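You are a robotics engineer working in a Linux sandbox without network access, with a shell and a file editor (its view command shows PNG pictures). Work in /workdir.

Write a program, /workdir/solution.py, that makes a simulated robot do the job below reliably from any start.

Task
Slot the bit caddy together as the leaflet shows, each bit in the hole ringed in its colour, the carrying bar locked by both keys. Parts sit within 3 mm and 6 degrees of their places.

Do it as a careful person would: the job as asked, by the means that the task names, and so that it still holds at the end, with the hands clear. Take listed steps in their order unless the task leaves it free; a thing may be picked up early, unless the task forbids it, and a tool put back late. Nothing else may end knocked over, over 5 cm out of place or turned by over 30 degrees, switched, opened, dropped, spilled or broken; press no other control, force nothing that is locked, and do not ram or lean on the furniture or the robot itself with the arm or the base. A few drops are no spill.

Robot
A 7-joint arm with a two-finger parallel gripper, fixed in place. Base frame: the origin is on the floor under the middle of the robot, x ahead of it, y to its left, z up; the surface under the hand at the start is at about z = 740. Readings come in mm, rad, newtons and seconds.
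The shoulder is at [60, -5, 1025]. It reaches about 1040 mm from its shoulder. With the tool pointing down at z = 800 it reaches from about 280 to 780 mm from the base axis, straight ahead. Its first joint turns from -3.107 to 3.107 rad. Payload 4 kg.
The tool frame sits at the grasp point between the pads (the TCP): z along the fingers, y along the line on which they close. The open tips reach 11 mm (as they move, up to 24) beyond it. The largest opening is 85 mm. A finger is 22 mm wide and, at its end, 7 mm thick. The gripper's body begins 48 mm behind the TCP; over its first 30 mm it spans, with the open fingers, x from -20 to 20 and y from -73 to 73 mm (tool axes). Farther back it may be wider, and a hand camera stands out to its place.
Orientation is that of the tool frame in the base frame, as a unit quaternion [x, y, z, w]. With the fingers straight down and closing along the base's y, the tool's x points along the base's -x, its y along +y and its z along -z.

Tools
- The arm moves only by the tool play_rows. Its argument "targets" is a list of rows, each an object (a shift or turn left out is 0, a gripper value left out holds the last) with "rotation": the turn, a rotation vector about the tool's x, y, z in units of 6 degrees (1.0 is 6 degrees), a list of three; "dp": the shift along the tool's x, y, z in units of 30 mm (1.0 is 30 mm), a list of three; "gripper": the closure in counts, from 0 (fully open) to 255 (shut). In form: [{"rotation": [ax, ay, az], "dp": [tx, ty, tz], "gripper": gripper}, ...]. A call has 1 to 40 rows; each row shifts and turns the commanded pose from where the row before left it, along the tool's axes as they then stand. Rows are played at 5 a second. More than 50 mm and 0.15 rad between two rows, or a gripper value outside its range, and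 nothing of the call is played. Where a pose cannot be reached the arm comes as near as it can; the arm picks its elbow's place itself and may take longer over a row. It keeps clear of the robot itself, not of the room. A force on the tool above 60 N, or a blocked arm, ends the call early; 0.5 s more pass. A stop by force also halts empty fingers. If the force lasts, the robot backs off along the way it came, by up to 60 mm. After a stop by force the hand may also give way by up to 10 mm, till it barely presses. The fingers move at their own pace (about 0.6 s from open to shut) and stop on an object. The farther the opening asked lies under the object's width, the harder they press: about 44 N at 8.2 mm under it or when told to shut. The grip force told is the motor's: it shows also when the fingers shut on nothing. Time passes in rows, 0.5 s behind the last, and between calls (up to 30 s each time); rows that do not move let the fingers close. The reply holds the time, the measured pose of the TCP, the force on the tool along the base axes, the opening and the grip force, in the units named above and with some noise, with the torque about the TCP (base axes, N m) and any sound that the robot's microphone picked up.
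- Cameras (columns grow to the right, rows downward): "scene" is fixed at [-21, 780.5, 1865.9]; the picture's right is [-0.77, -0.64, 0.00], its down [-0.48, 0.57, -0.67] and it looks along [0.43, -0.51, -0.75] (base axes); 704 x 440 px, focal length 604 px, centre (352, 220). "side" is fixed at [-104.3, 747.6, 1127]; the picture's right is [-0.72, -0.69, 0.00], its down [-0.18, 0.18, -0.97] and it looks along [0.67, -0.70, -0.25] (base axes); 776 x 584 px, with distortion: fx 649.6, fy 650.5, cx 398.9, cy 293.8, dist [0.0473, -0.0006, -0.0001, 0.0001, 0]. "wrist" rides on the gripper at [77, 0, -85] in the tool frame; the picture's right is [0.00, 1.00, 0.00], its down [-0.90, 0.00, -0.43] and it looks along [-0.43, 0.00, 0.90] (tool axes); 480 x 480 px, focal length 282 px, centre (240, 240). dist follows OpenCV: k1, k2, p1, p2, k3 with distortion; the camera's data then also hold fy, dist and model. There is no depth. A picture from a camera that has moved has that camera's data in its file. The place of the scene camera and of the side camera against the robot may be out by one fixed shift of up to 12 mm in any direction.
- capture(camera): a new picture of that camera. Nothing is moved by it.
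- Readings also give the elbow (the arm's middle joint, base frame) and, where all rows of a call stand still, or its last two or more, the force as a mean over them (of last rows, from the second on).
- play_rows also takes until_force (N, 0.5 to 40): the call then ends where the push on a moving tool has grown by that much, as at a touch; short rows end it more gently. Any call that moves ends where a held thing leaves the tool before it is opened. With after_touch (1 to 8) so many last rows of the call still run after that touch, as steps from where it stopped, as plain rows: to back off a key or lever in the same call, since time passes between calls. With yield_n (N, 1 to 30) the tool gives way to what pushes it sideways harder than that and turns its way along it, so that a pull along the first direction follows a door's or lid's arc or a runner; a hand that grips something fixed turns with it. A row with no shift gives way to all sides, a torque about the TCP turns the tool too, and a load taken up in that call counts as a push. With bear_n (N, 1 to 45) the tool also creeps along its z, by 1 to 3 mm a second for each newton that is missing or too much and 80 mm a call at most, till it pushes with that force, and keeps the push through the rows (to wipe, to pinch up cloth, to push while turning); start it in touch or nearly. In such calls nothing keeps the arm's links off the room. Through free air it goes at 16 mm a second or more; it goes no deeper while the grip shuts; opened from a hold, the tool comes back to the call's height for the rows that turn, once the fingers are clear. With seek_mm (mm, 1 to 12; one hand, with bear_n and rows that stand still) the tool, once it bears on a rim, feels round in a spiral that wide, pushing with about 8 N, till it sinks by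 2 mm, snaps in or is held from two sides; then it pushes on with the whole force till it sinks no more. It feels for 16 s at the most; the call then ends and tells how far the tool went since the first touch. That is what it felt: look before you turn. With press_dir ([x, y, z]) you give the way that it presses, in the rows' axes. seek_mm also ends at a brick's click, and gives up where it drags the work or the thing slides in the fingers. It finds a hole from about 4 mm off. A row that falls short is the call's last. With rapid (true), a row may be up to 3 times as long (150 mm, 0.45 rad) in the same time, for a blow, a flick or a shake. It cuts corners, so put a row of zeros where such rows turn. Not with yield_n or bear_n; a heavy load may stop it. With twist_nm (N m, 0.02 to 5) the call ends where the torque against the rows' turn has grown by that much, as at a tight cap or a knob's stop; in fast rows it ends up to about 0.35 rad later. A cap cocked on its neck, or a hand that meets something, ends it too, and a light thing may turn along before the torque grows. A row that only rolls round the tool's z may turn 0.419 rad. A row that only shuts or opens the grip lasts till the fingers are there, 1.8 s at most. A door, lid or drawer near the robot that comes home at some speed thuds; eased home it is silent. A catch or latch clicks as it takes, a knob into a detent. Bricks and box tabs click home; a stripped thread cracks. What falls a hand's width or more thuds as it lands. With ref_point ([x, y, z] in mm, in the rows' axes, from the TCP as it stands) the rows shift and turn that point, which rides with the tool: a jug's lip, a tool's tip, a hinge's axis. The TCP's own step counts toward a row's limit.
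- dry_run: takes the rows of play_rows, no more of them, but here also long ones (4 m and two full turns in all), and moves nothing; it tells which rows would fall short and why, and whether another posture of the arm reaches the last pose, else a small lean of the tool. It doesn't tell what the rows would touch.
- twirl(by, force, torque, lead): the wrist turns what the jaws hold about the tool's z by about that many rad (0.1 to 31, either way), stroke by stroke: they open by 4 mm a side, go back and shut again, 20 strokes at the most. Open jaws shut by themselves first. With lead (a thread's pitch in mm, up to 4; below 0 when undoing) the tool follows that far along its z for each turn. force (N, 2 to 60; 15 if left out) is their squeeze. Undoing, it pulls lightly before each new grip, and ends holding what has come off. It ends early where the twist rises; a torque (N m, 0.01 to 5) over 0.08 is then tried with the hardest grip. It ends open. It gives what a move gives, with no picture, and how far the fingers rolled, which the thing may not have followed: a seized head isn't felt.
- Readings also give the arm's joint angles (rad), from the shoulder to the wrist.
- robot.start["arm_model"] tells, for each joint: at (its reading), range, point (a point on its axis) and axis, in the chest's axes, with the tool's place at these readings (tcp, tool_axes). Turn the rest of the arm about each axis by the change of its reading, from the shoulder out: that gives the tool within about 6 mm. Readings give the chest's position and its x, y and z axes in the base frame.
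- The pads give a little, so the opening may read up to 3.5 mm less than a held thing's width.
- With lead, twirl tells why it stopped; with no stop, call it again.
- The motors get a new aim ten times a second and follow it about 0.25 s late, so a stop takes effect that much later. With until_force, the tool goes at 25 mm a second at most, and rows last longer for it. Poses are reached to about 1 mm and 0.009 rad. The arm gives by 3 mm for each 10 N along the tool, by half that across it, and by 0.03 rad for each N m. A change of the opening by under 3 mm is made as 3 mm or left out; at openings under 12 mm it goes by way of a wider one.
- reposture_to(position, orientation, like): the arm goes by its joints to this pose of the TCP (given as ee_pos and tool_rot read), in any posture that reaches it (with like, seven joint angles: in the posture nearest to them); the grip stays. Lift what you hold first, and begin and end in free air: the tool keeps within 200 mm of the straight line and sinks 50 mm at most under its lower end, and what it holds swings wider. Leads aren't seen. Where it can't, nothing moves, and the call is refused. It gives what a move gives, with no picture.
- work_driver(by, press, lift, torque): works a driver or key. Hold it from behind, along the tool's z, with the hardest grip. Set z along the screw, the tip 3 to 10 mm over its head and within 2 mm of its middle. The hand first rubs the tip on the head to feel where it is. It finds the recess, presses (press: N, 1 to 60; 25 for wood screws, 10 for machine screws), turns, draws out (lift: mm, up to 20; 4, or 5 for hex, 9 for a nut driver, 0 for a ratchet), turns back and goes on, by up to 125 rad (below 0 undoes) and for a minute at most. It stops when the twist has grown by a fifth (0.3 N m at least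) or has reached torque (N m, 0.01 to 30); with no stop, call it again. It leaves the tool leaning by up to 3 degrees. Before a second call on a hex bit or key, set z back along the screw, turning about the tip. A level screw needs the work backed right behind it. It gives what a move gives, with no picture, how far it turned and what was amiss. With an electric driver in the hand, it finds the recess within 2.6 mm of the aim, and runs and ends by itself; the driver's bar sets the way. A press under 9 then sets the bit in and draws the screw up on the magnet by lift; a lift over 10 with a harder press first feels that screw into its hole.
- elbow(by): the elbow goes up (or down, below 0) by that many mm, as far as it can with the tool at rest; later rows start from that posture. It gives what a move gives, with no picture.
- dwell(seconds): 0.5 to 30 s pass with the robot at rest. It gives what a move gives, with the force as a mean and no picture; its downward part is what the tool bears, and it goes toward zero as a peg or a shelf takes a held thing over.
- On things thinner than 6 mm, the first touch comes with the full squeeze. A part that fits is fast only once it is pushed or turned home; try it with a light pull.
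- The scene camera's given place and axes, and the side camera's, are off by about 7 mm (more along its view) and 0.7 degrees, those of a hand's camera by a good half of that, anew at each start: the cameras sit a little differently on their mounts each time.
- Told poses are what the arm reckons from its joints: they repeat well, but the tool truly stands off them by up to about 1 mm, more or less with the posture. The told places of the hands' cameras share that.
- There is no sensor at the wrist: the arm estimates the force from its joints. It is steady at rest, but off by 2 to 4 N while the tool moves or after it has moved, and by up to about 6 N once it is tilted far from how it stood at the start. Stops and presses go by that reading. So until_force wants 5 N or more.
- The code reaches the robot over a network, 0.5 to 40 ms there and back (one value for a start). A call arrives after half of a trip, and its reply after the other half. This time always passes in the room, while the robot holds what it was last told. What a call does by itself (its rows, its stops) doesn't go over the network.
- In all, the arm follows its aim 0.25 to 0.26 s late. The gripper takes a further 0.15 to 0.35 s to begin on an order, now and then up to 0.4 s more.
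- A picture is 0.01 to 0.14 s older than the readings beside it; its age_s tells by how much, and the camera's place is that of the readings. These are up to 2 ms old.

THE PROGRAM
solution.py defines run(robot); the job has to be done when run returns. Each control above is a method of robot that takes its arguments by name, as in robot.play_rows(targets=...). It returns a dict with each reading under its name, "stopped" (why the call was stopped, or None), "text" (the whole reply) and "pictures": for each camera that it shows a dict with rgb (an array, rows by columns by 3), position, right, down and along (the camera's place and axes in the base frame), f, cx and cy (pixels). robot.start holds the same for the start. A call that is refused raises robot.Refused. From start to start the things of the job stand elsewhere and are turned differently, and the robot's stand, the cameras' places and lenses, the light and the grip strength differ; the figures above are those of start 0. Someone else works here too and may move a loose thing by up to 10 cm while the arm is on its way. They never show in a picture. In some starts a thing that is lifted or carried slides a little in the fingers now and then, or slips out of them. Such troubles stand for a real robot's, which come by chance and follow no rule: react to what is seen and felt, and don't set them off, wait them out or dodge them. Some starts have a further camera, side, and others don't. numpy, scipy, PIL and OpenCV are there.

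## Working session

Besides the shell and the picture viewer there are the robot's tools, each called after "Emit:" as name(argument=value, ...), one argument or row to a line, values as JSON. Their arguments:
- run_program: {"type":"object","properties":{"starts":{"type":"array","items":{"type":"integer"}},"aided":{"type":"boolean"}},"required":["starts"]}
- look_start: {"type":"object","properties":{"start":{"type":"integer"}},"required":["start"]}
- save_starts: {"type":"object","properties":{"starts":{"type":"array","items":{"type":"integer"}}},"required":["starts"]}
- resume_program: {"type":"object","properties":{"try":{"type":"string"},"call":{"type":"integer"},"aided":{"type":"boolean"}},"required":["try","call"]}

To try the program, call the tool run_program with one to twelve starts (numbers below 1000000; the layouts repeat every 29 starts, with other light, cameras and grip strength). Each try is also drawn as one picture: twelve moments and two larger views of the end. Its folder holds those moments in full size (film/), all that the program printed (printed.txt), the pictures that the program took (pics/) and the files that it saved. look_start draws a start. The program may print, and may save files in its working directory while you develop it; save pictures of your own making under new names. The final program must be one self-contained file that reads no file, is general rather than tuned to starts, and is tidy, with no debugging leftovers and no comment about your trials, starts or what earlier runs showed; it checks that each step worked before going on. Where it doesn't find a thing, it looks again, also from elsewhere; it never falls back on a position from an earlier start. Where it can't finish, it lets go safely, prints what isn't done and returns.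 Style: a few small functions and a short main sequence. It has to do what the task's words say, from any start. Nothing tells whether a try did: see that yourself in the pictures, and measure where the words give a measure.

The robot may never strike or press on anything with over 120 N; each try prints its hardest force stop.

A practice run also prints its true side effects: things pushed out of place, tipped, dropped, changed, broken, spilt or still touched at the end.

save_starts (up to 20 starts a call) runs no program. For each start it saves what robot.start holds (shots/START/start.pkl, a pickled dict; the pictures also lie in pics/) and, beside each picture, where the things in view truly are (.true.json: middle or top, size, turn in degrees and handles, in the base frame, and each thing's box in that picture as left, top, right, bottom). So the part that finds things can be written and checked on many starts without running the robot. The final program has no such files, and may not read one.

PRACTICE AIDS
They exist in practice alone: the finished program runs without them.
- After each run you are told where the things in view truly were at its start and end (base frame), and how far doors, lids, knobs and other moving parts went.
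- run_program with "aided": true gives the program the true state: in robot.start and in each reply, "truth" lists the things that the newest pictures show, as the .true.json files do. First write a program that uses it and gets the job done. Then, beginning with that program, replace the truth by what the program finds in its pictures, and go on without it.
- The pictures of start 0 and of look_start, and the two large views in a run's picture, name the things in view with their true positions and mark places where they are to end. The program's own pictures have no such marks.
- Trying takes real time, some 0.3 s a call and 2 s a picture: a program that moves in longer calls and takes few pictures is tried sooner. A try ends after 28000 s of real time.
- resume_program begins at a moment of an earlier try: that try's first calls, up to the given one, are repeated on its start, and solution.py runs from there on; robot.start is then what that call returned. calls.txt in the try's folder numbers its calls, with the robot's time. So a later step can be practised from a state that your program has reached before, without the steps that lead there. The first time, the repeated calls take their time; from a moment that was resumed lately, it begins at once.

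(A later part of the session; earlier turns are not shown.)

```bash
cd /workdir; cat src/30_arm.py src/35_plan.py
```

```text
# ---------------------------------------------------------------- the arm

SHOULDER, HAND_LENGTH = np.array([60., -5., 1025.]), 309
UPPER_ARM, FOREARM = 420.8, 314.3
FOLDED, STRETCHED = 277, 727      # the wrist's least and greatest distance from the shoulder
CAMERA = np.array([76.9, 0., -84.6])


class Arm:
    """The robot, moved and read in the plate's frame."""

    def __init__(self, robot):
        self.robot = robot
        self.base = np.eye(4)      # the robot's base
        self.mount = np.eye(4)     # the wrist camera against its told pose
        self.white = None          # the tones of the plate in that camera's pictures
        self.offsets = []          # that pose against the hand's readings, in the base frame
        self.read(robot.start)
        self.aim = self.pose       # the commanded pose

    def read(self, reply):
        hand = pose(reply['ee_pos'], Rotation.from_quat(reply['tool_rot']).as_rotvec(degrees=True))
        self.pose, self.width, self.reply = self.base @ hand, reply['width'], reply

    def rebase(self, origin):
        """From now on, poses count from this origin."""
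        self.base, self.pose, self.aim = (inv(origin) @ T for T in (self.base, self.pose, self.aim))

    def wrist(self, hand):
        """The wrist's place for a pose, from the shoulder."""
        return apply(hand, -HAND_LENGTH * UP) - apply(self.base, SHOULDER)

    def overreach(self, hand):
        """How much too far away a pose is. Where the wrist would bend by over 114 degrees, the elbow has to help."""
        wrist = self.wrist(hand)
        bend = max(np.arccos(np.clip(unit(wrist) @ hand[:3, 2], -1, 1)) - np.radians(114), 0)
        reach = FOREARM * np.cos(bend) + np.sqrt(UPPER_ARM ** 2 - (FOREARM * np.sin(bend)) ** 2)
        return norm(wrist) - min(reach, STRETCHED)

    def drawn_in(self, hand):
        """The pose, shifted towards the robot as far as it takes to reach it."""
        while self.overreach(hand) > 1 and norm(self.wrist(hand)[:2]) > 50:
            hand = moved(hand, -2 * unit(self.wrist(hand) * (1, 1, 0)))
        return hand

    def split(self, hand):
        """A pose as place, lean, heading and the heading's bearing from the shoulder; the last joint
        keeps in range while the heading stays within half a turn of that bearing."""
        lean = swing(-UP, hand[:3, 2])
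        level = pose(turn=-lean) @ hand
        out = hand[:3, 3] - apply(self.base, SHOULDER)
        bearing, heading = np.degrees(np.arctan2([out[1], level[1, 0]], [out[0], level[0, 0]]))
        return np.r_[hand[:3, 3], lean[:2], bearing + (heading - bearing + 180) % 360 - 180, bearing]

    def strain(self, hand):
        """How awkward a pose is for the arm."""
        far, near, (*_, heading, bearing) = self.overreach(hand), FOLDED - norm(self.wrist(hand)), self.split(hand)
        if max(far, near) > 0:
            return np.inf
        return (max(far + 45, 0) / 25) ** 2 + (max(near + 100, 0) / 50) ** 2 + (abs(heading - bearing) / 125) ** 6

    def between(self, start, end, step):
        """Poses on the straight way."""
        a, b = self.split(start)[:6], self.split(end)[:6]
        n = int(np.ceil(max(norm((b - a)[:3]) / step, norm((b - a)[3:]) / min(7, step), 1)))
        return [pose(s[:3], (*s[3:5], 0)) @ hand_at((0, 0, 0), s[5]) for s in np.linspace(a, b, n + 1)[1:]]

    def route(self, goal, height):
        """The corners of a way at some height; the hand hangs plumb on it if it would else fold the arm too far."""
        corners = [moved(T, (height - T[2, 3]) * UP) for T in (self.aim, goal)]
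        if min(norm(self.wrist(T)) for T in self.between(*corners, 15)) < FOLDED:
            corners[1:1] = [hand_at(T[:3, 3], self.split(T)[5]) for T in corners]
        return corners

    def play(self, way, opening=None, **options):
        """Plays one row for each pose; tells whether all were played without a stop."""
        for i in range(0, len(way), 40):
            chain = [self.aim] + way[i:i + 40]
            rows = [{'dp': list(T[:3, 3] / 30), 'rotation': list(turn_of(T) / 6)}
                    for T in (inv(a) @ b for a, b in zip(chain, chain[1:]))]
            if opening is not None:
                rows[0]['gripper'] = int(np.clip(round((85.3 - opening) * 3), 0, 255))
            self.read(self.robot.play_rows(targets=rows, **options))
            self.aim = chain[-1]
            if self.reply['stopped'] or norm((self.pose - self.aim)[:3, 3]) > 8:
                self.aim = self.stop_on(chain)
                return False
        return True

    def stop_on(self, chain):
        """The commanded pose after an early end: on the rows' line, as far as the hand got."""
        stops = []
        for a, b in zip(chain, chain[1:]):
            line, step = (b - a)[:3, 3], inv(a) @ b
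            share = np.clip((self.pose - a)[:3, 3] @ line / (line @ line + 1e-9), 0, 1)
            stops.append(a @ pose(share * step[:3, 3], share * turn_of(step)))
        stop = min(stops, key=lambda T: norm((T - self.pose)[:3, 3]) + norm(turn_of(inv(T) @ self.pose)))
        return stop if norm((stop - self.pose)[:3, 3]) < 4 else self.pose

    def go(self, *goals, step=42, **options):
        """Moves through the goals in straight lines, pausing at each."""
        way = [self.aim]
        for start, goal in zip((self.aim, *goals), goals):
            for hand in self.between(start, goal, step) + [goal]:
                way += self.between(way[-1], self.drawn_in(hand), 45)
        return self.play(way[1:], **options)

    def grip(self, opening):
        self.play([self.aim] * 2, opening)

    def unwind(self, place):
        """Goes by the joints to a place high in free air, in the plain posture: hand down, elbow up, no joint wound."""
        place = apply(inv(self.base), place)
        bearing = np.arctan2(*(place - SHOULDER)[1::-1])
        hand = hand_at(place, np.degrees(bearing))
        self.read(self.robot.reposture_to(position=list(place), like=[bearing, .5, 0, 1.2, 0, 1.4, 0],
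                                          orientation=list(Rotation.from_matrix(hand[:3, :3]).as_quat())))
        self.aim = self.base @ hand

    def trim(self):
        """In free air, lets the commanded pose follow a lasting offset of the measured one."""
        error = inv(self.aim) @ self.pose
        self.aim = self.aim @ pose(.3 * error[:3, 3], .3 * turn_of(error))

    def look(self):
        view = View(self.robot.capture(camera='wrist')['pictures']['wrist'], self.pose, self.width, self.white)
        self.offsets.append(view.eye - apply(inv(self.base) @ self.pose, CAMERA))
        view.told = self.base @ moved(view.told, -np.mean(self.offsets, axis=0))
        view.camera = view.told @ self.mount
        return view


def eye_at(place, heading=0, lean=25):
    """The hand's pose that puts its camera at this place; at a lean of 25 it looks straight down."""
    return hand_at(place, heading, lean) @ pose(-CAMERA)


# ---------------------------------------------------------------- planning

HOVER = 45      # how far the open hand stands back from a grip
Plan = namedtuple('Plan', 'cost grip spin seat')


def clearance(things, hands, opening, load=None):
    """The least gap between the things and the hand at these poses, with the points of a load in it."""
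    points = hand_shape(round(opening)).skin
    points = apply(np.array(hands), points if load is None else np.vstack([points, load])).reshape(-1, 3)
    gap, low, high = 99, points.min(0) - 15, points.max(0) + 15
    for thing in things:
        corners = apply(thing.pose, thing.shape.corners)
        least, most = corners.min(0), corners.max(0)
        if (least < high).all() and (most > low).all():
            near = ((points > least - 15) & (points < most + 15)).all(1)
            gap = min(gap, thing.distance(points[near]).min(initial=99))
    return gap


def crowding(arm, things, grip, hand, seat):
    """How awkward it is to come to a pose with the open hand and to leave it with the part, or the reverse."""
    hover, drawn = backed(hand, HOVER), moved(hand, -(seat.depth + 5) * seat.way)
    gap = clearance(things, [hand], grip.width)
    if gap > .8:
        gap = min(gap, clearance(things, [hand, backed(hand, 20), hover, moved(hover, 50 * UP)], grip.opening),
                  clearance(things, [drawn, moved(drawn, 40 * UP)], grip.width))
    strain = max(arm.strain(hand), *(min(arm.strain(T), 10) for T in (hover, drawn)))
    return strain + (6 / gap ** 1.5 if gap > .8 else np.inf)


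def tilt_cost(hand):
    return 12 * hand[2, 1] ** 2 + (1 + hand[2, 2]) ** 2 if hand[2, 2] < -.2 else np.inf


def lying_seats(arm, things, bit, block):
    """Free places on the mat around the block to lay a bit down on, turned so that it is easy to stand up
    from there and cannot roll far towards the bench's edge."""
    radius = bit.shape.radius
    lying = pose((0, 0, radius), (0, 90 - np.degrees((radius - SHANK) / HEAD), 0)) @ pose(-HEAD * UP)
    grip, seats = Grip(backed(hand_at((0, 0, 80), 0, 60), 21), 2 * radius + 24, 2 * radius, 0, SIDEWAYS), []
    for u, v, yaw in product(range(-165, 166, 15), range(-140, 141, 20), range(0, 360, 30)):
        place = block.pose @ at(u, v, 0, yaw) @ lying
        body = apply(place, bit.shape.corners)
        room = min(*(MAT_SIZE - abs(body[:, :2]).max(0)),
                   *(thing.distance(body + 20 * UP * (thing.shape is BENCH)).min() for thing in things))
        if room > 12:
            risk = max(-60 - place[0, 3], 0) / 40
            seats.append(Seat(place, -UP, 0, 5 + 5 * bit.laid + 60 / room + risk + arm.strain(place @ grip.hand)))
    seats = [seat._replace(cost=seat.cost + crowding(arm, things, grip, seat.pose @ grip.hand, seat))
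             for seat in sorted(seats, key=lambda seat: seat.cost)[:150]]
    return sorted(seats, key=lambda seat: seat.cost)[:16]


def rack_seats(arm, things, part, grips):
    """The seats of a fallen part in the racks that have room for it: upright or, as steps towards that,
    flat on top, a long board on its end and the bar on an edge, from which it topples."""
    solids, seats, stood = [thing for thing in things if thing.name not in ('rack', 'bench')], [], copy(part)
    faces = [grip for grip in grips if grip.width == 9 and grip.cost < 3 and abs(grip.hand[0, 2]) > .6]

    def free(place):
        return min(thing.distance(apply(place, part.shape.skin)).min() for thing in solids) > 5

    for rack in (thing.pose for thing in things if thing.shape is part.rack.shape and free(thing.pose)):
        seats.append(Seat(rack, -UP, 15 * (part.shape is not BAR)))
        for side in (1, -1):
            top = max(part.rack.shape.corners[:, 2]) + max(part.shape.corners[:, 1])
            flat = rack @ pose(top * UP, (90 * side, 0, 0)) @ pose(-part.shape.middle)
            if free(flat):
                seats.append(Seat(flat, -UP, 0, 15 + 5 * part.laid))
            if part.shape is BAR:
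                edge = pose((0, 10 * side, 0))
                seats.append(Seat(rack @ edge @ pose(turn=(-35 * side, 0, 0)) @ inv(edge), -UP, 0, 3))
            elif part.shape not in (GABLE, KEY):
                on_end = pose(part.shape.corners[:, 0].max() * UP, (0, 90 * side, 0)) @ pose(-part.shape.middle)
                stood.pose = rack @ on_end
                onward = best_plan(arm, things, stood, faces, [Seat(rack, -UP, 15)])
                seats.append(Seat(stood.pose, -UP, 15, 3 + onward.cost))
    return seats


def blindness(things, hand, seat):
    """The cost of a hand's pose from which its camera cannot look down on a part that goes into its seat."""
    marks = seat.pose[:3, 3] - np.outer((seat.depth + 1, seat.depth + 15), seat.way)
    eye = apply(hand, CAMERA) - (seat.depth + seat.lead) * seat.way
    hidden = np.any([thing.hides(marks, eye, 1) for thing in things if thing.shape is not BENCH], axis=0)
    return 2 * hidden.mean() + 16 * max(.85 - unit(eye - marks[0])[2], 0)


def best_plan(arm, things, part, grips, seats):
    """The easiest way to take a part to one of the seats."""
    order, queue = count(), []

    def offer(cost, *stage):
        if cost < 50:
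            heappush(queue, (cost, next(order), stage))

    @lru_cache(None)
    def best_seat(i):
        best = (np.inf, None)
        for seat, spin in product(seats, part.spins):
            seat = seat._replace(pose=seat.pose @ at(yaw=spin))
            hand = seat.pose @ grips[i].hand
            cost = seat.cost + tilt_cost(hand) + 50 * (grips[i].play is PINCH and seat.depth > 0)
            if cost + arm.strain(hand) < best[0] and seat.way @ hand[:3, 2] > 0:
                cost += crowding(arm, things, grips[i], hand, seat)
                if cost < best[0] and part.name in BITS and seat.depth:
                    cost += blindness(things, hand, seat)
                best = min(best, (cost, seat), key=lambda b: b[0])
        return best

    for (i, grip), spin in product(enumerate(grips), part.spins):
        hand = part.pose @ at(yaw=spin) @ grip.hand
        if hand[2, 2] < -.6:
            cost = grip.cost + tilt_cost(hand) + 3 * part.failures[grip.hand.tobytes()]
            offer(cost + arm.strain(hand), i, spin, cost, hand)
    while queue:
        total, _, (i, spin, cost, hand) = heappop(queue)
        if hand is not None:
            offer(cost + crowding(arm, things, grips[i], hand, Seat(part.pose)), i, spin, cost, None)
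        elif cost is not None:
            offer(total + best_seat(i)[0], i, spin, None, None)
        else:
            return Plan(total, grips[i], spin, best_seat(i)[1])
    return Plan(np.inf, None, None, None)
```

```bash
cd /workdir; sed -n 1,290p src/40_job.py
```

```text
# ---------------------------------------------------------------- the workplace

LOOKOUTS = [(u, v, 300) for i, v in enumerate(range(450, -501, -190)) for u in (-90, 100)[::(-1) ** i]]


def around(place):
    """Four lookouts over a place."""
    return rectangle(50, 60, 270, (np.clip(place[0], -60, 110), place[1]))


class Workplace:
    """What is known of the things on the bench, and the moves and looks that find it out."""

    def __init__(self, robot):
        self.arm, self.parts = Arm(robot), kit_parts()
        self.gables, self.bits, (self.bar, *self.keys) = self.parts[:2], self.parts[8:16], self.parts[16:]
        self.bench, self.plate = Thing('bench', BENCH, at()), Thing('plate', PLATE, at())
        self.block = Thing('block', BLOCK)
        self.woods = [part for part in self.parts if part not in self.bits]
        self.fixtures = [self.bench, self.plate, self.block] + [part.rack for part in self.woods]
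        self.held = self.grip = self.origin = None
        self.gripped = self.in_hand = None      # the held part's pose in the hand: as it was taken, and now

    def things(self, but=None):
        return [thing for thing in self.fixtures + self.parts if thing.pose is not None and thing is not but]

    def host_of(self, seat):
        return min(self.fixtures[1:], key=lambda thing: thing.distance(seat.pose[:3, 3]))

    def free_holes(self, bit):
        feet = [other.pose[:3, 3] for other in self.bits if other is not bit and not other.lost]
        return [hole for hole in apply(self.block.pose, BLOCK_HOLES) if all(norm(hole - foot) > 10 for foot in feet)]

    def look(self):
        if self.held:
            self.held.pose = self.arm.pose @ self.in_hand
        return self.arm.look()

    def clear_route(self, goal, opening):
        """The lowest way to a pose that clears everything, even if the load slides down."""
        arm, things = self.arm, self.things(self.held)
        load = self.held and np.vstack([apply(self.in_hand, self.held.shape.skin) - drop * T[2, :3]
                                        for drop, T in ((0, goal), (25, goal), (25, arm.aim))])
        for height in np.arange(max(arm.aim[2, 3], goal[2, 3]), 400, 15):
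            route = arm.route(goal, height)
            way = route[:1] + [T for a, b in zip(route, route[1:]) for T in arm.between(a, b, 15)]
            if all(clearance(things, [arm.drawn_in(T)], width, load) > 10
                   for T in way for width in {arm.width, opening}):
                break
        return route

    def travel(self, goal, opening=None):
        """Moves to a pose over the things; if a joint comes to its end, starts afresh from the plain posture."""
        arm = self.arm
        for _ in range(2):
            route = self.clear_route(goal, arm.width if opening is None else opening)
            if opening is not None and abs(opening - arm.width) > 15:
                arm.go(route[0])
                arm.grip(opening)
            if arm.go(*route, goal, step=30 if self.held else 42, opening=opening):
                return arm.trim()
            if arm.reply['stopped'] and 'blocked' not in arm.reply['stopped']:
                break
            self.unwind()
        raise Trouble('the arm was stopped on its way')

    def unwind(self):
        arm = self.arm
        arm.go(arm.route(arm.aim, max(arm.aim[2, 3], 250))[0])
        for v in (np.clip(arm.aim[1, 3], -300, 300), 0):
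            with suppress(arm.robot.Refused):
                return arm.unwind(np.array([-50, v, 330]))

    def find_plate(self):
        """Finds the plate in the scene's picture, then from above it, and makes it the origin."""
        arm = self.arm
        arm.unwind(arm.aim[:3, 3])
        for side in (1, -1, 1, -1):
            for camera in ('scene', 'wrist'):
                score, place = spot_plate(arm.robot.capture(camera=camera)['pictures'][camera], 740 - TABLE)
                log('plate', camera, score, vec(place))
                if score < .6:
                    break
                arm.rebase(arm.base @ place)
                arm.go(eye_at((0, 0, 320), 0, 15), opening=85)
            else:
                if self.calibrate(side):
                    return
            arm.go(arm.base @ hand_at((400, 250 * side, 1050)), opening=85)
        raise Trouble('the base plate is not to be seen')

    def calibrate(self, side):
        """Measures the plate exactly, by sight and touch, and with it how the camera sits on the hand."""
        arm, views = self.arm, []
        for eye in (eye_at((0, -90, 250), -90, 0), eye_at((0, -60, 270)), eye_at((0, 60, 270)),
                    eye_at((0, 90, 250), 90, 0), eye_at((60, 0, 170), 0, 0)):
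            arm.go(eye)
            views.append(arm.look())

        def put(x):
            arm.mount = pose(x[:3], x[3:6])
            self.plate.pose = at(x[6], x[7], top, x[8])
            for view, slack in zip(views, x[9:].reshape(-1, 6)):
                view.camera = view.told @ arm.mount @ pose(slack[:3], slack[3:])

        def matches():
            spread = [6] * 3 + [.6] * 3 + [10, 10, 3] + ([.3] * 3 + [.04] * 3) * len(views)
            support = adjust(views, self.plate, [], put, spread, (16, 10, 6, 3, 2, 2))
            log('calibration', support, top, vec(arm.mount), vec(self.plate.pose), np.mean(arm.offsets, 0))
            return support > .8

        top = 0
        if not matches():
            return False
        above = self.plate.pose @ hand_at((-55 * side, 0, 45))
        arm.go(above)
        arm.grip(0)
        arm.go(moved(above, -35 * UP), step=2, until_force=7)
        top = arm.pose[2, 3] - reach_of_tips(0)
        arm.go(moved(above, 20 * UP))
        if abs(top) > 6 or not matches():
            return False
        mat = views[1].pixels(apply(self.plate.pose, box((-110, -100, 100, 110), range(-100, 101, 10), (MAT,))))
        arm.white = tones_of(np.median(views[1].colours(mat), axis=0) / BACKDROPS['mat'])
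        arm.rebase(self.plate.pose)
        self.plate.pose = at()
        return True

    def survey(self, lookouts):
        views = []
        for place in lookouts:
            with suppress(Trouble):
                self.travel(eye_at(place), 85)
            views.append(self.look())
        return views

    def spot(self, thing, views, lenience=0):
        """Puts a thing where some pictures most likely show it, and tells whether that is sure."""
        if thing in self.bits:
            space = np.mgrid[-184:300:4, -640:500:4, TABLE + 6:86:4].astype('f4').reshape(3, -1).T
            holes = self.free_holes(thing) + [thing.seats[0].pose[:3, 3]]
            support = spot_bit(views, thing, self.things(thing), space, holes)
            for hole in holes:
                if support and norm(thing.middle - hole - thing.shape.middle) < 5 and thing.pose[2, 2] > .97:
                    thing.pose = pose(hole)
            enough = .55
        else:
            fallen = thing in self.woods and thing.rack.pose is not None
            support, enough = spot_wood(views, thing, self.things(thing), fallen), .8 if fallen else .6
            if thing is self.bar and support and thing.pose[2, 2] < 0:
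                thing.pose = thing.pose @ pose(18 * UP, (180, 0, 0))
        thing.lost = support + lenience < enough
        log('  spot', thing.name, round(support, 2), thing.pose is not None and (vec(thing.pose)[:3], thing.pose[:3, 2].round(2), vec(thing.pose)[5]))
        return not thing.lost

    def take_stock(self):
        """Finds the block and the parts, the biggest first."""
        views = self.survey(LOOKOUTS)
        if not self.spot(self.block, views):
            self.find(self.block)
        for part in sorted(self.parts, key=lambda part: (part in self.bits, -np.ptp(part.shape.corners[:, 0]))):
            self.spot(part, views)
        for part in self.parts:
            if part.lost:
                self.find(part)
        for part in self.woods:
            part.rack.pose = part.pose

    def find(self, thing):
        """Looks again for a thing, by turns around its likeliest place and everywhere from new lookouts."""
        for i, shift in enumerate((None, (30, 60, -30), None, (-30, -60, -30), None)):
            if shift or thing.pose is not None:
                lookouts = np.add(LOOKOUTS, shift) if shift else around(thing.middle)
                if self.spot(thing, self.survey(lookouts), .035 * i):
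                    return
        raise Trouble(f'the {thing.name} is not to be seen')

    def measure(self, part, views, scale):
        """Refines a part's pose from close pictures, of which the last must show it clearly."""
        others = self.things(part)
        racked = part in self.woods and norm((part.pose - part.rack.pose)[:3, 3]) < 5 and part.stands
        doubt = part.doubt if racked else np.maximum(part.doubt, (1, 1, 1, 1, 1, 0))
        support = fit(views, part, others, scale * doubt)
        last = fit(views[-1:], Thing(part.name, part.shape, part.pose), others, .4 * doubt)
        log('  measured', part.name, round(support, 2), round(last, 2), vec(part.pose)[:3], part.pose[:3, 2].round(2))
        lenience = min(.04 * part.failures.total(), .15)
        if support + lenience < (.5 if part in self.bits else .72) or last + lenience < .48:
            raise Trouble(f'the {part.name} is not where it was')

    def inspect(self, part, hand):
        """Measures a part from three sides of the hand's pose for it; returns the pictures."""
        views = []
        for shift in ((0, 40, 0), (-60, 0, 0), (0, -40, 0)):
            for back in range(HOVER + 30, 200, 20):
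                goal = backed(hand, back) @ pose(shift)
                if clearance(self.things(), [goal], 85) > 12:
                    break
            self.travel(goal, 85)
            views.append(self.look())
        if part in self.bits and not part.stands:
            near = apply(part.pose, CROWN * UP) + np.mgrid[-18:19:3, -18:19:3, -18:19:3].reshape(3, -1).T
            log('  respot', spot_bit(views, part, self.things(part), near))
            self.measure(part, views, .7)
        else:
            self.measure(part, views, 2)
        return views

    def sits(self, part, seat, views):
        """Looks for a part in its seat and on the way into it, level or with one end up; tells whether it is in."""
        slope = np.degrees(1 / part.shape.corners[:, 0].max())
        guesses = [(1 - out / 150, moved(seat.pose, -out * seat.way) @ pose(turn=(0, tilt * out * slope, 0)))
                   for tilt in ((0, 1, -1) if slope < 1 and seat.way[2] else (0,))
                   for out in (range(4, 13, 4) if tilt else range(0, 21, 5))]
        spread = (5 if part is self.bar else 1, 1, 1.5, .5, .5, .3)
        support = best_fit(part, guesses, lambda: fit(views, part, self.things(), spread), .85)
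        log('  sits', round(support, 2), vec(inv(seat.pose) @ part.pose))
        miss, part.lost = apply(seat.pose, part.shape.middle) - part.middle, support < .65
        if part is self.bar:
            return not part.lost and norm(miss[::2]) < 4.5 and abs(miss[1]) < 20
        return not part.lost and norm(miss) < 4.5 and miss @ seat.way < 2.3


# ---------------------------------------------------------------- the job

class Job(Workplace):
    """Taking parts and putting them in."""

    def plan(self, part, grips, seats):
        arm, things = self.arm, self.things(part)
        plan = best_plan(arm, things, part, grips, seats)
        if part in self.bits and not part.stands and plan.cost > 9:
            lying = best_plan(arm, things, part, grips, lying_seats(arm, things, part, self.block))
            plan = min(plan, lying, key=lambda plan: plan.cost)
        part.cramped = not plan.grip
        if part.cramped:
            raise Trouble(f'there is no room to take the {part.name}')
        log('  plan', round(plan.cost, 1), 'w', plan.grip.width, vec(plan.grip.hand)[:3], plan.grip.hand[:3, 2].round(2), 'src', arm.split(part.pose @ at(yaw=plan.spin) @ plan.grip.hand).round(), 'dst', arm.split(plan.seat.pose @ plan.grip.hand).round(), plan.seat.depth)
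        self.grip = plan.grip
        return plan

    def pick(self, part, grips, seats, lift=32):
        """Looks at a part closely and takes it; returns the seat that it is to go to."""
        arm, plan = self.arm, self.plan(part, grips, seats)
        views = self.inspect(part, part.pose @ at(yaw=plan.spin) @ plan.grip.hand)
        plan = self.plan(part, grips, seats)
        part.pose, grip = part.pose @ at(yaw=plan.spin), plan.grip
        self.travel(backed(part.pose @ grip.hand, HOVER), grip.opening)
        self.measure(part, views + [self.look()], .7)
        hand = (upright(part.pose) if part.stands and lift else part.pose) @ grip.hand
        if not arm.go(backed(hand, 35), hand, step=5, until_force=8):
            raise Trouble(f'the fingers met something at the {part.name}')
        arm.grip(0)
        if not grip.width - 4.5 < arm.width < grip.width + 1.5:
            raise Trouble(f'the fingers missed the {part.name}')
        miss = inv(arm.pose) @ part.pose @ grip.hand
        self.gripped = self.in_hand = pose(miss[:3, 3] * (1, 0, 1), turn_of(miss) * (0, 1, 0)) @ inv(grip.hand)
        self.held = part
        self.origin = Seat(part.pose, -UP, (24 if part in self.bits else 15) * (part.stands and part is not self.bar))
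        arm.go(moved(arm.aim, lift * UP), step=8)
        self.check_hold()
        return plan.seat

    def check_hold(self):
        """Makes sure that a part that has just been lifted is still well between the fingers."""
        if self.origin.depth and self.held.failures.total() < 3:
            self.check_grip(self.look(), 32)
        if self.arm.width < self.grip.width - 5 or self.slid(-UP) > 10:
            raise Trouble(f'the {self.held.name} slipped')
        self.in_hand = self.gripped

    def slid(self, way):
        """How far the held part seems to have slid that way in the fingers."""
        shift = self.arm.pose @ (self.in_hand - self.gripped) @ np.r_[self.held.shape.middle, 1]
        return max(shift[:3] @ way, 0)

    def check_grip(self, view, most=12, rim=None):
        """Measures how the held part has turned in the fingers or slid, up to so far or down to a rim's height."""
        part, start, hand, play, things = self.held, self.held.pose, self.arm.pose, self.grip.play, self.things()
        frame = at(*apply(hand, 15 * UP), np.degrees(np.arctan2(-hand[0, 1], hand[1, 1])))
        falls = [unit(UP + share * start[:3, :3] @ self.origin.pose[2, :3])
                 for share in ((0, 1, 99) if play is SIDEWAYS else (0,))]
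        guesses = [(1, start)] + [(.9, moved(start, -drop * fall)) for drop in range(4, most + 1, 4) for fall in falls]
        if rim is not None:
            guesses = [(1.1, moved(start, (rim - start[2, 3]) * UP)), (1, start)]
            guesses += [(.9, moved(start, (rim - 20 - start[2, 3]) * UP))] * (part in self.gables)

        def refine():
            spread = np.multiply(play, (1, 1, 1 if rim is None else .1, 1, 1, 1))
```

```bash
cd /workdir; sed -n 290,570p src/40_job.py; cat dev/t5.py
```

```text
            spread = np.multiply(play, (1, 1, 1 if rim is None else .1, 1, 1, 1))
            support = fit([view], part, things, spread, frame, painted=play is SIDEWAYS)
            return np.sqrt(support * likeness([view], part, things, part.pose[None], 1.2)[0])

        support = best_fit(part, guesses, refine, .75)
        log('  in hand', round(support, 2), vec(inv(frame) @ part.pose @ inv(start) @ frame), rim is not None)
        if support > .5:
            if play is FIRM:
                _, aside, rise = (inv(frame) @ part.pose @ inv(start) @ frame)[:3, 3]
                part.pose = moved(start, frame[:3, :3] @ (0, aside, rise * (abs(rise) > 3.5)))
            self.in_hand = inv(hand) @ part.pose

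    def sight(self, place, host, depth=0):
        """Measures the held part and the host of its seat in one picture; returns the goal, which has this place
        in the host, as seen from here. Given the seat's depth, the part may rest on its rim."""
        if self.arm.width < self.grip.width - 5:
            raise Trouble(f'the {self.held.name} slipped out')
        view, seen, goal = self.look(), Thing(host.name, host.shape, host.pose), host.pose @ place
        slides = host is self.bar
        support = fit([view], seen, self.things(host), (.7, 4 if slides else .7, .5, 0, 0, .15), pose(goal[:3, 3]))
        log('  host', round(support, 2), (seen.pose @ place - goal)[:3, 3].round(2))
        if support > .6:
            goal = seen.pose @ place
            if slides:
                host.pose = seen.pose
        self.check_grip(view, rim=goal[2, 3] + depth if depth else None)
        return goal

    def aim_at(self, goal, tip, way, doubt, misses):
        """The likeliest pose of a seat that is seen at the goal, with some doubt along the pads, after the held part's
        tip has missed it from some poses of the hand (pose, how surely). A bar that lies in a gable swings in that."""
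        sway, centre = unit(np.cross(self.arm.pose[:3, 1], way)), apply(goal, tip)
        grid = np.array(list(product(np.arange(-6, 6.1, .2), np.arange(-4, 4.1, .2))))
        offsets = grid @ [sway, np.cross(way, sway)]
        belief = 1 / (1 + (norm(grid / (doubt, .65), axis=1)) ** 2) ** 2
        for hand, surety in misses:
            distance = norm(np.cross(centre + offsets - apply(hand @ self.in_hand, tip), way), axis=1)
            belief *= 1 - surety * np.exp(-(distance / .65) ** 4)
        offset, hinge = offsets[belief.argmax()], np.inf if self.origin.way[2] else 224
        return pose(centre + offset, np.degrees(np.cross(way, offset)) / hinge) @ moved(goal, -centre)

    def swing_in(self, goal, side):
        """Dips a corner of a gable's tenon into its slot, draws it against the slot's end and rights it there."""
        arm, low = self.arm, 15 - self.slid(-UP)

        def hand(ahead, height, tilt):
            corner = pose((side * (30 + ahead), 0, height), (0, side * tilt, 0))
            return goal @ corner @ at(-30 * side) @ inv(self.in_hand)

        arm.go(hand(-6, 26, 8), step=3, until_force=15)
        arm.go(hand(-6, low, 8), step=1.5, until_force=9)
        low += (arm.aim - hand(-6, low, 8))[2, 3]
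        arm.go(hand(5, low, 8), hand(3, low, 0), step=2, until_force=25)

    def enter(self, seat, host):
        """Feels the held part into the opening of its seat, peck by peck; returns the seat's pose as it was found."""
        arm, way, depth = self.arm, seat.way, seat.depth
        forward, place = way @ seat.pose[:3, :3], inv(host.pose) @ seat.pose
        tip = forward * (self.held.shape.corners @ forward).max()
        gently = self.grip.play in (SIDEWAYS, BALANCED) or host is self.bar
        swings = self.held in self.gables and host is self.plate
        seen, doubt, misses = self.sight(place, host), .15 if swings else .6 + self.grip.play[4] / 5, []

        def way_left():
            return (apply(seen, tip) - apply(arm.pose @ self.in_hand, tip)) @ way

        for peck in range(24 if gently else 12):
            trial = self.aim_at(seen, tip, way, doubt, [(host.pose @ hand, surety) for hand, surety in misses])
            hand = trial @ inv(self.in_hand)
            if hand[:3, 2] @ (seat.pose @ self.grip.hand)[:3, 2] < .94 or hand[2, 2] > 0:
                raise Trouble(f'the {self.held.name} has turned in the fingers')
            arm.go(moved(hand, -way * max(way_left() + 3 * (peck > 0), depth + 3)), step=10)
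            arm.trim()
            if swings:
                self.swing_in(trial, -np.sign(trial[0, 0]) * (-1) ** peck)
            arm.go(moved(hand, (10 + self.slid(way) - depth) * way),
                   step=1.2 if gently else 2, until_force=7 if gently else 12)
            early = way_left() + self.slid(way) - depth
            if early < -6:
                log('  pecks', peck + 1)
                return trial
            if early > 12 and peck:
                self.in_hand = inv(arm.pose) @ moved(arm.pose @ self.in_hand, (way_left() - depth) * way)
                raise Trouble(f'the {self.held.name} has slid in the fingers')
            misses.append((inv(host.pose) @ hand, .3))
            if peck in (0, 4, 11, 18) or host is self.bar or swings:
                seen = self.sight(place, host, depth * -way[2])
                if swings and way_left() < 3:
                    return trial
            misses.append((inv(host.pose) @ arm.pose, .9))
        raise Trouble(f'the {self.held.name} does not go in')

    def slide_to(self, goal, force, step):
        """Moves the held part to a pose, unless something pushes back twice."""
        for _ in range(2):
            if self.arm.go(goal @ inv(self.in_hand), step=step, until_force=force):
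                break

    def approach(self, seat):
        """Brings the held part before a seat, farther from it if it touches there; returns the hand's pose."""
        hover = moved(seat.pose @ inv(self.in_hand), -(seat.depth + seat.lead) * seat.way)
        if self.origin.way[2]:
            self.travel(moved(seat.swerve @ hover, 15 * UP))
        if not self.arm.go(seat.swerve @ hover, hover, step=4, until_force=15):
            hover = moved(hover, -14 * seat.way)
            self.arm.go(seat.swerve @ hover, hover, step=4, until_force=15)
        return hover

    def insert(self, seat, host):
        """Brings the held part to a seat and pushes it home; returns how much of its way seems to be left."""
        arm, way, hover = self.arm, seat.way, self.approach(seat)
        try:
            goal = self.enter(seat, host) if seat.depth else self.sight(inv(host.pose) @ seat.pose, host)
        except Trouble:
            arm.go(moved(arm.aim, (hover - arm.aim)[:3, 3] @ way * way), hover, step=8)
            raise
        if not way[2]:
            self.slide_to(goal, 10, 5)
        elif seat.depth:
            arm.go(moved(goal @ inv(self.in_hand), (4 + self.slid(way)) * way), step=3, until_force=12)
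        else:
            self.slide_to(moved(goal, 1.5 * way), 8, 2)
        log('  left', round((goal - arm.pose @ self.in_hand)[:3, 3] @ way, 1))
        return (goal - arm.pose @ self.in_hand)[:3, 3] @ way

    def let_go(self):
        arm = self.arm
        self.held.pose, self.held = arm.pose @ self.in_hand, None
        arm.grip(self.grip.opening)
        arm.go(backed(arm.aim, HOVER), step=15)

    def pat(self, part, seat):
        """Pushes a part that has been let go the rest of its way down with the shut fingertips."""
        hand = seat.pose @ self.grip.hand
        gap = apply(seat.pose, part.shape.corners)[:, 2].max() - apply(hand, hand_shape(0).corners)[:, 2].min()
        self.travel(moved(hand, (gap + 30) * UP), 0)
        self.arm.go(moved(hand, (gap - 3) * UP), step=3, until_force=15)
        self.arm.go(moved(hand, (gap + 30) * UP), step=10)

    def put_back(self):
        """Returns the held part to where it was taken from, and lowers it till it rests."""
        arm, self.gripped = self.arm, self.in_hand
        if norm((arm.pose @ self.in_hand - self.origin.pose)[:3, 3]) > self.origin.depth:
            with suppress(Trouble):
                self.insert(self.origin, self.host_of(self.origin))
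        if self.origin.way[2] and arm.width > self.grip.width - 5:
            arm.go(moved(arm.aim, -70 * UP), step=3, until_force=7)
        self.let_go()

    def recover(self, part):
        """Gets the hand empty and clear after a mishap; the part has to be found anew."""
        arm = self.arm
        if self.held and arm.width > self.grip.width - 5:
            self.put_back()
        else:
            if self.held:
                part.pose = arm.pose @ self.in_hand
            self.held = None
            arm.grip(arm.width + 8)
            arm.go(backed(arm.aim, HOVER), step=15)
        part.lost = True
        part.failures[self.grip and self.grip.hand.tobytes()] += 1

    def confirm(self, part, seat, left):
        """Lets go and checks that the part sits in the caddy; in any doubt, pats it down and looks from all sides."""
        self.let_go()
        part.home = seat.way[2] and abs(left) < 2.5 and self.sits(part, seat, [self.look()])
        if not part.home:
            if seat.way[2]:
                self.pat(part, seat)
            part.home = self.sits(part, seat, self.survey(around(seat.pose[:3, 3])))
        if not part.home:
            print(f'The {part.name} does not sit yet.')
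        else:
            part.pose = moved(seat.pose, (part.pose - seat.pose)[:3, 3] * (1, 1, 0) * (part is self.bar))

    def stand_up(self, part):
        """Stands a lying part in its rack or a free hole of the block, or else puts it where that will be easier."""
        if part in self.bits:
            loose = [bit.middle for bit in self.bits if bit is not part and not bit.lost and not bit.stands]
            grips = side_grips(part) + part.grips
            seats = [Seat(pose(hole), -UP, 24, sum(max(100 - norm(hole - place), 0) for place in loose) / 25)
                     for hole in self.free_holes(part)]
        else:
            grips = fallen_grips(part)
            seats = rack_seats(self.arm, self.things(part), part, grips)
        seat = self.pick(part, grips, seats)
        self.insert(seat, self.host_of(seat))
        self.let_go()
        part.laid += not seat.depth
        part.lost = not self.sits(part, seat, [self.look()])

    def slot(self, part):
        """Takes a board or a standing bit to its place in the caddy."""
        seat = self.pick(part, part.grips, part.seats)
        self.confirm(part, seat, self.insert(seat, self.plate))

    @property
    def threaded(self):
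        return abs(self.bar.middle[0]) < 8 and abs(self.bar.middle[2] - WINDOW - 9) < 12

    def thread(self, bar):
        """Pushes the bar through one gable till it balances there or, taken between the gables, through the other."""
        if not self.threaded:
            seat = self.pick(bar, bar.grips, bar.seats)
            self.insert(seat, self.gables[int(seat.way[1] < 0)])
            return self.let_go()
        way = np.array([0, -np.sign(bar.middle[1]), 0])
        bar.pose = bar.pose @ at(yaw=180 * (bar.pose[:3, 0] @ way < 0))
        seat = self.pick(bar, bar_grips(80), [Seat(at(0, 0, WINDOW, 90 * way[1]), way, 37.5)], lift=0)
        self.origin = Seat(moved(seat.pose, (0, bar.middle[1], 0)), way, 0)
        self.slide_to(self.origin.pose, 10, 2)
        self.confirm(bar, seat, self.insert(seat, self.gables[int(way[1] > 0)]))

    def lock(self, key):
        """Puts a key through the bar; the first, at the end that stands out more, draws the bar to the middle."""
        arm, bar, first = self.arm, self.bar, next((other for other in self.keys if other.home), key)
        if key is not first:
            bar.pose = moved(bar.pose, (0, -bar.middle[1], 0))
        goal = key_seat(np.copysign(1, bar.middle[1] if key is first else -first.middle[1]))
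        seat = self.pick(key, key.grips, [goal._replace(pose=moved(goal.pose, bar.middle * (1, 1, 0)))])
        left = self.insert(seat, bar)
        excess = (arm.pose @ self.in_hand - goal.pose)[1, 3]
        if key is first and excess * np.sign(goal.pose[1, 3]) > 0:
            arm.go(moved(arm.pose, 2 * UP))
            arm.go(moved(arm.aim, (0, -excess - .7 * np.sign(excess), 0)), step=1, until_force=10)
        bar.pose = moved(bar.pose, (0, -bar.middle[1], 0))
        self.confirm(key, seat._replace(pose=moved(seat.pose, (0, (goal.pose - seat.pose)[1, 3], 0))), left)

    def advance(self, part):
        """One try at a part's next move."""
        log('=====', part.name)
        move = self.thread if part is self.bar else self.lock if part in self.keys else self.slot
        self.bar.spins = (0,) if self.threaded else (0, 180)
        if (part.cramped or not part.stands) and not (part is self.bar and self.threaded):
            move = self.stand_up
        try:
            if self.arm.reply['joint angles'][5] < .2:
                self.unwind()
            move(part)
        except (Trouble, self.arm.robot.Refused) as trouble:
            print(f'Trying again: {trouble}.')
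            log('TROUBLE', trouble)
            self.recover(part)

    def persist(self, parts, done, rounds):
        """Works on some parts until done(part) holds; one that resists waits till the others are out of its way."""
        for _, part, _ in product(range(rounds), parts, range(3)):
            if not done(part):
                self.advance(part)
            if part.lost:
                self.find(part)

    def stand_up_bits(self):
        """Stands the loose bits in the block, the uppermost first, before the caddy is in the way."""
        self.persist(sorted(self.bits, key=lambda bit: -bit.middle[2]), lambda bit: bit.stands, 2)

    def assemble(self, name):
        parts = [part for part in self.parts if part.name == name]
        self.persist(parts, lambda part: part.home, 4)
        if not all(part.home for part in parts):
            raise Trouble(f'the {name} could not be put in')


def run(robot):
    job = Job(robot)
    try:
        job.find_plate()
        job.take_stock()
        job.stand_up_bits()
        for name in dict.fromkeys(part.name for part in job.parts):
            job.assemble(name)
        print('The caddy is complete.')
    except (Trouble, robot.Refused) as trouble:
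        print(f'Stopped: {trouble}. Not in place:', ', '.join(part.name for part in job.parts if not part.home))
    job.arm.go(moved(job.arm.aim, 60 * UP))

# forced drops of wooden parts in transit; no bits
NOM=[at(-55,370,MAT),at(-55,425,MAT),at(133,0,MAT,90),at(70,310,MAT,90),at(130,310,MAT,90),at(-55,209,MAT),at(-55,262,MAT),at(-55,315,MAT)]+[None]*8+[at(-133,0,-14,90),at(-105,-250,MAT),at(-105,-320,MAT)]
def take_stock(self):
    STATE['tag'] = 'survey'; self.block.pose = at(30, -310, MAT)
    self.survey([(0, -310, 300)])
    for p, T in zip(self.parts, NOM):
        if T is not None: p.pose, p.lost, p.rack.pose = T, False, T
        else:
            c = STATE['truth'].get(p.name + ' boring bit')
            if c:
                c = apply(self.arm.base, c[-1])
                if c[2] > 15: p.pose, p.lost = at(c[0], c[1], c[2] - 43.5), False
    rng = STATE['rng'] = np.random.default_rng(int(self.arm.robot.start['pictures']['wrist']['rgb'].sum()))
    W = self.woods; kind = int(rng.random() < .3)
    STATE['todo'] = ['gable', 'bar', 'key'] if kind else ['gable', 'tenoned rail', 'side rail', 'divider']
    STATE['drop'] = [W[rng.integers(2)], *W[8:]] if kind else [W[rng.integers(3)], W[3], W[4], *W[5:8]]
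Job.take_stock = take_stock
Job.stand_up_bits = lambda self: None
def assemble(self, name):
    if name not in STATE['todo']: return
    parts = [part for part in self.parts if part.name == name]
    try: self.persist(parts, lambda part: part.home or self.arm.reply['time'] > 1250 or part.failures.total() > 5, 3)
    except Trouble as t: log('GIVEUP', t)
    ok = [bool(part.home) for part in parts]
    if not all(ok) and name != 'side rail': STATE['todo'] = []
    log('RESULT', name, ok)
Job.assemble = assemble
_travel = Workplace.travel
def travel(self, goal, opening=None):
    if self.held in STATE.get('drop', []):
        STATE['drop'].remove(self.held); arm = self.arm; way = []
        for g in (*self.clear_route(goal, arm.width), goal): way += arm.between(way[-1] if way else arm.aim, g, 30) + [g]
        i = int(STATE['rng'].integers(3, min(len(way), 20))); way = way[:i + 2]; chain = [arm.aim] + way
        rows = [{'dp': list(T[:3, 3] / 30), 'rotation': list(turn_of(T) / 6)} for T in (inv(a) @ b for a, b in zip(chain, chain[1:]))]
        rows[max(i - 2, 0)]['gripper'] = int((85.3 - arm.width - 8) * 3)
        for k in range(0, len(rows), 40): arm.read(arm.robot.play_rows(targets=rows[k:k + 40]))
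        arm.aim = way[-1]; log('DROP', self.held.name, i, fmt(arm.pose)); arm.grip(0)
        raise Trouble('dropped')
    return _travel(self, goal, opening)
Workplace.travel = travel
_run = run
def run(robot):
    STATE['tag'] = 'cal'
    try: _run(robot)
    except Exception: log(traceback.format_exc()); print('crash', traceback.format_exc()[-300:])

def print(*a, **k):
    if k or str(a[0]).startswith("crash"): __import__("builtins").print(*a, **k)
```

```bash
cd /workdir; cat dev/sm.sh dev/sec.sh; for d in runs/026_*; do echo "## $d"; grep -E "RESULT|DROP|GIVEUP|TROUBLE" $d/log.txt | cut -c1-110; done
```

```text
#!/bin/bash
# sm.sh RUNDIR : one line per part with anything unusual (all if 2nd arg)
python - "$@" <<'P'
import sys,re
for d in sys.argv[1:]:
    L=open(f'/workdir/runs/{d}/log.txt').read().split('=====')
    out=[]
    st=[l for l in L[0].split('\n') if l.startswith('STOCK')]
    for sec in L[1:]:
        lines=sec.split('\n'); name=lines[0].strip()[:6]; s=''
        for l in lines[1:]:
            t=l.split()
            if not t: continue
            if t[0]=='pecks' and (int(t[1])>2): s+=f' p{t[1]}'
            if t[0]=='left' and abs(float(t[1]))>1.6: s+=f' L{t[1]}'
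            if t[0]=='sits':
                v=[float(x) for x in re.findall(r'-?\d+\.?\d*',l)]
                if v[0]<.8 or max(map(abs,v[1:4]))>1.6: s+=f' s{v[0]}({v[1]:.0f},{v[2]:.0f},{v[3]:.0f})'
            if t[0]=='TROUBLE': s+=' !'+' '.join(t[1:])[:34]
            if t[0]=='spot': s+=f' spot{t[2]}'
            if t[0]=='plan' and ('bar' in name or t[3]=='14'): s+=f' w{t[3]}' if f' w{t[3]}' not in s else ''
        if s: out.append(name+':'+s)
    t=re.findall(r'\n (\d+)\.\d n',L[-1])
    print(d,*st,len(L)-1,'moves',t[-1:] ,'|',' | '.join(out))
P
#!/bin/bash
# sec.sh RUNDIR NAME NTH [from-pattern] : the log of a part's nth move, without travel lines
python - "$@" <<'P'
import sys,re
d,name,n=sys.argv[1:4]; pat=sys.argv[4] if len(sys.argv)>4 else None; N=int(sys.argv[5]) if len(sys.argv)>5 else 40
S=[s for s in open(f'/workdir/runs/{d}/log.txt').read().split('=====')[1:] if s.split('\n')[0].strip().startswith(name)][int(n)]
L=S.split('\n')
if pat: L=L[max(0,[i for i,l in enumerate(L) if re.search(pat,l)][0]-1):]
out=[];last=None
for l in L:
    if re.search(r' w8[45]\.\d',l) and 'stopped' not in l: continue
    if l.startswith('   T held'):
        if out: out[-1]+=' T'+l[l.index('['):]
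        continue
    l=re.sub(r'\]\[[^\]]*\] F','] F',l); l=re.sub(r' +',' ',l).replace("{'until_force': ",'U').replace('}','').replace('the force on the to','').replace('np.float64','').replace('array','').replace('[ ','[')
    if l.startswith(' look') and out: out[-1]+=' '+l.split()[1][:4]; continue
    out.append(l[:150])
print('\n'.join(out[:N]))
P
## runs/026_start410
DROP gable 14 [-18.5   1.6 190.3]
TROUBLE dropped
TROUBLE the fingers missed the gable
TROUBLE the fingers missed the gable
TROUBLE the fingers missed the gable
TROUBLE the gable is not where it was
TROUBLE there is no room to take the gable
RESULT gable [False, True]
## runs/026_start411
RESULT gable [True, True]
DROP tenoned rail 17 [ 1.8 -3.5 88.9]
TROUBLE dropped
TROUBLE the tenoned rail is not where it was
TROUBLE there is no room to take the tenoned rail
TROUBLE the tenoned rail is not where it was
TROUBLE the tenoned rail is not where it was
TROUBLE there is no room to take the tenoned rail
RESULT tenoned rail [False]
## runs/026_start413
RESULT gable [True, True]
DROP tenoned rail 8 [ 25.    4.5 209. ]
TROUBLE dropped
TROUBLE the tenoned rail slipped
RESULT tenoned rail [True]
DROP side rail 9 [ 50.  259.5 219.2]
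TROUBLE dropped
TROUBLE there is no room to take the side rail
TROUBLE there is no room to take the side rail
DROP side rail 4 [129.2 305.9 219.2]
TROUBLE dropped
TROUBLE there is no room to take the side rail
TROUBLE there is no room to take the side rail
TROUBLE there is no room to take the side rail
TROUBLE there is no room to take the side rail
TROUBLE there is no room to take the side rail
TROUBLE there is no room to take the side rail
TROUBLE there is no room to take the side rail
TROUBLE there is no room to take the side rail
RESULT side rail [False, False]
DROP divider 19 [ 37.1 -56.7 128.4]
TROUBLE dropped
DROP divider 7 [-22.1 204.  216.8]
TROUBLE dropped
RESULT divider [True, True, False]
## runs/026_start415
RESULT gable [True, True]
DROP tenoned rail 9 [ -3.1   4.1 208.4]
TROUBLE dropped
RESULT tenoned rail [True]
DROP side rail 5 [ 70.5 305.6 217. ]
TROUBLE dropped
TROUBLE there is no room to take the side rail
DROP side rail 16 [128.1 300.9 214.8]
TROUBLE dropped
RESULT side rail [True, True]
DROP divider 3 [-83.2 209.  192.3]
TROUBLE dropped
TROUBLE there is no room to take the divider
TROUBLE there is no room to take the divider
DROP divider 9 [-55.3 145.4 217.8]
TROUBLE dropped
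DROP divider 10 [-54.  171.5 218.3]
TROUBLE dropped
TROUBLE there is no room to take the divider
TROUBLE there is no room to take the divider
TROUBLE there is no room to take the divider
RESULT divider [False, False, False]
## runs/026_start417
DROP gable 12 [ -0.  111.2 190.4]
TROUBLE dropped
TROUBLE the fingers missed the gable
TROUBLE the fingers missed the gable
TROUBLE the fingers missed the gable
TROUBLE the fingers missed the gable
RESULT gable [True, True]
RESULT tenoned rail [True]
DROP side rail 15 [ 21.8 189.3 217.8]
TROUBLE dropped
DROP side rail 16 [101.3 189.9 247.8]
TROUBLE dropped
TROUBLE there is no room to take the side rail
TROUBLE there is no room to take the side rail
TROUBLE there is no room to take the side rail
TROUBLE there is no room to take the side rail
TROUBLE there is no room to take the side rail
RESULT side rail [True, False]
DROP divider 5 [-84.3 208.3 219.2]
TROUBLE dropped
DROP divider 17 [-24.5   1.  160.4]
TROUBLE dropped
RESULT divider [False, False, False]
## runs/026_start419
DROP gable 14 [-16.9   0.9 190.2]
TROUBLE dropped
TROUBLE the fingers missed the gable
TROUBLE the fingers missed the gable
TROUBLE the fingers missed the gable
TROUBLE the fingers missed the gable
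TROUBLE the fingers missed the gable
RESULT gable [False, True]
## runs/026_start421
DROP gable 16 [ -1.7 112.3 160.2]
TROUBLE dropped
TROUBLE the arm was stopped on its way
TROUBLE the gable is not where it was
TROUBLE there is no room to take the gable
TROUBLE the gable is not where it was
TROUBLE the gable is not where it was
RESULT gable [True, False]
## runs/026_start424
DROP gable 11 [-27.2  87.4 190.1]
TROUBLE dropped
TROUBLE the fingers missed the gable
TROUBLE the fingers missed the gable
TROUBLE the gable does not go in
TROUBLE the gable does not go in
TROUBLE the gable does not go in
TROUBLE the gable is not where it was
TROUBLE the fingers missed the gable
TROUBLE the fingers missed the gable
RESULT gable [False, False]
## runs/026_start426
RESULT gable [True, True]
DROP tenoned rail 16 [-1.5  3.6 87.9]
TROUBLE dropped
TROUBLE the tenoned rail is not where it was
TROUBLE the tenoned rail is not where it was
TROUBLE the tenoned rail is not where it was
TROUBLE there is no room to take the tenoned rail
TROUBLE the tenoned rail is not where it was
RESULT tenoned rail [False]
## runs/026_start430
TROUBLE the gable slipped
TROUBLE the gable is not where it was
TROUBLE the gable is not where it was
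TROUBLE there is no room to take the gable
TROUBLE the gable is not where it was
TROUBLE the gable is not where it was
RESULT gable [True, False]
```

```bash
cd /workdir; dev/sec.sh 026_start419 gable 0 DROP 8; echo; dev/sec.sh 026_start419 gable 1 "" 30; echo; dev/sec.sh 026_start410 gable 1 "" 30
```

```text
 in hand 0.7 [-0.21 -0.31 -0.25 0.11 -0.13 -0.16] False
DROP gable 14 [-16.9 0.9 190.2]
 72.6 n2 [-16.9 1. 190.2] e[0.5 -0.5 -0.5] F[-2. -1. -0.] w0.0 
 T NEW gable end [-23. -15. 4.] 0.0 90
TROUBLE dropped
 73.9 n2 [-16.9 0.9 190.1] e[0.5 -0.6 -0.6] F[-2. -1. -0.] w8.1 
 75.3 n4 [-25.3 1.3 234.6] e[-0.1 -0.2 -0.4] F[-1. -1. -1.] w8.1 
 76.3 n2 [-25.1 1.5 249.2] e[0.1 -0. -0.8] F[-1. -1. -1.] w8.1  v012 v013 v014 v015

 gable
 plan 2.8 w 70 [-0. -16.77 83.71] [-0. 0.87 -0.5 ] src [-22. -24. 22. 30. 0. -90. -9.] dst [-55. 353. 60. 60. 0. 90. 31.] 15 v016 v017 v018
 measured gable 0.83 0.82 [-22.33 59.47 4.77] [0. -1. -0.]
 plan 3.4 w 70 [-0. -16.77 83.71] [-0. 0.87 -0.5 ] src [-22. -24. 21. 30. -0. -90. -9.] dst [-55. 353. 60. 60. 0. 90. 31.] 15
 126.1 n7 [-22.1 -47.5 60.7] e[0.3 -0.7 0.3] F[-1. -1. -2.] w80.0  v019
 measured gable 0.84 0.85 [-22.32 59.43 4.71] [-0. -1. -0.]
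 129.7 n12 [-21.8 -24.6 21. ] e[0.6 -0.3 -0.4] F[-2. -2. -1.] w80.0 U8 
 131.5 n2 [-21.8 -24.9 21.5] e[0.6 -0.6 0.1] F[-1. -1. -0.] w73.2 
TROUBLE the fingers missed the gable
 132.9 n2 [-21.8 -24.9 21.4] e[0.6 -0.6 0. ] F[-1. -1. -0.] w81.6 
 134.2 n4 [-22.1 -47.5 60. ] e[0.5 -0.7 -0.3] F[0. -1. -2.] w81.6  v020 v021 v022 v023
 spot gable 0.89 (([-21.26, 59.76, 4.01]), ([0. , -1. , 0.01]), (-127.59))


 gable
 plan 2.5 w 70 [0. -16.43 88.87] [-0. 0.71 -0.71] src [-23. -14. 22. 45. -0. -90. 9.] dst [-55. 354. 65. 45. 0. 90. 46.] 15 v016 v017 v018
 measured gable 0.77 0.81 [-23.33 74.49 4.72] [0. -1. 0.]
 plan 2.9 w 70 [0. -16.43 88.87] [-0. 0.71 -0.71] src [-23. -14. 21. 45. 0. -90. 9.] dst [-55. 354. 65. 45. 0. 90. 46.] 15
 124.2 n7 [-22.5 -46.1 52.5] e[0.5 -0. -0.7] F[1. -0. 1.] w79.9  v019
 measured gable 0.72 0.67 [-23.25 74.41 4.79] [0. -1. 0.]
 127.8 n12 [-23.2 -14.1 21.1] e[-0.2 0.3 -0.2] F[2. 0. 1.] w79.9 U8 
 129.6 n2 [-23.3 -14.2 21.4] e[-0.3 0.2 0.1] F[2. 0. 1.] w71.6 
TROUBLE the fingers missed the gable
 130.9 n2 [-23.3 -14.2 21.3] e[-0.3 0.2 -0. ] F[2. 0. 1.] w79.1 
 132.2 n4 [-22.6 -46.4 53. ] e[0.3 -0.2 -0.2] F[-1. 1. 1.] w79.1  v020 v021 v022 v023
 spot gable 0.85 (([-23.43, 74.74, 4.15]), ([0. , -1. , 0.01]), (0.2))
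```

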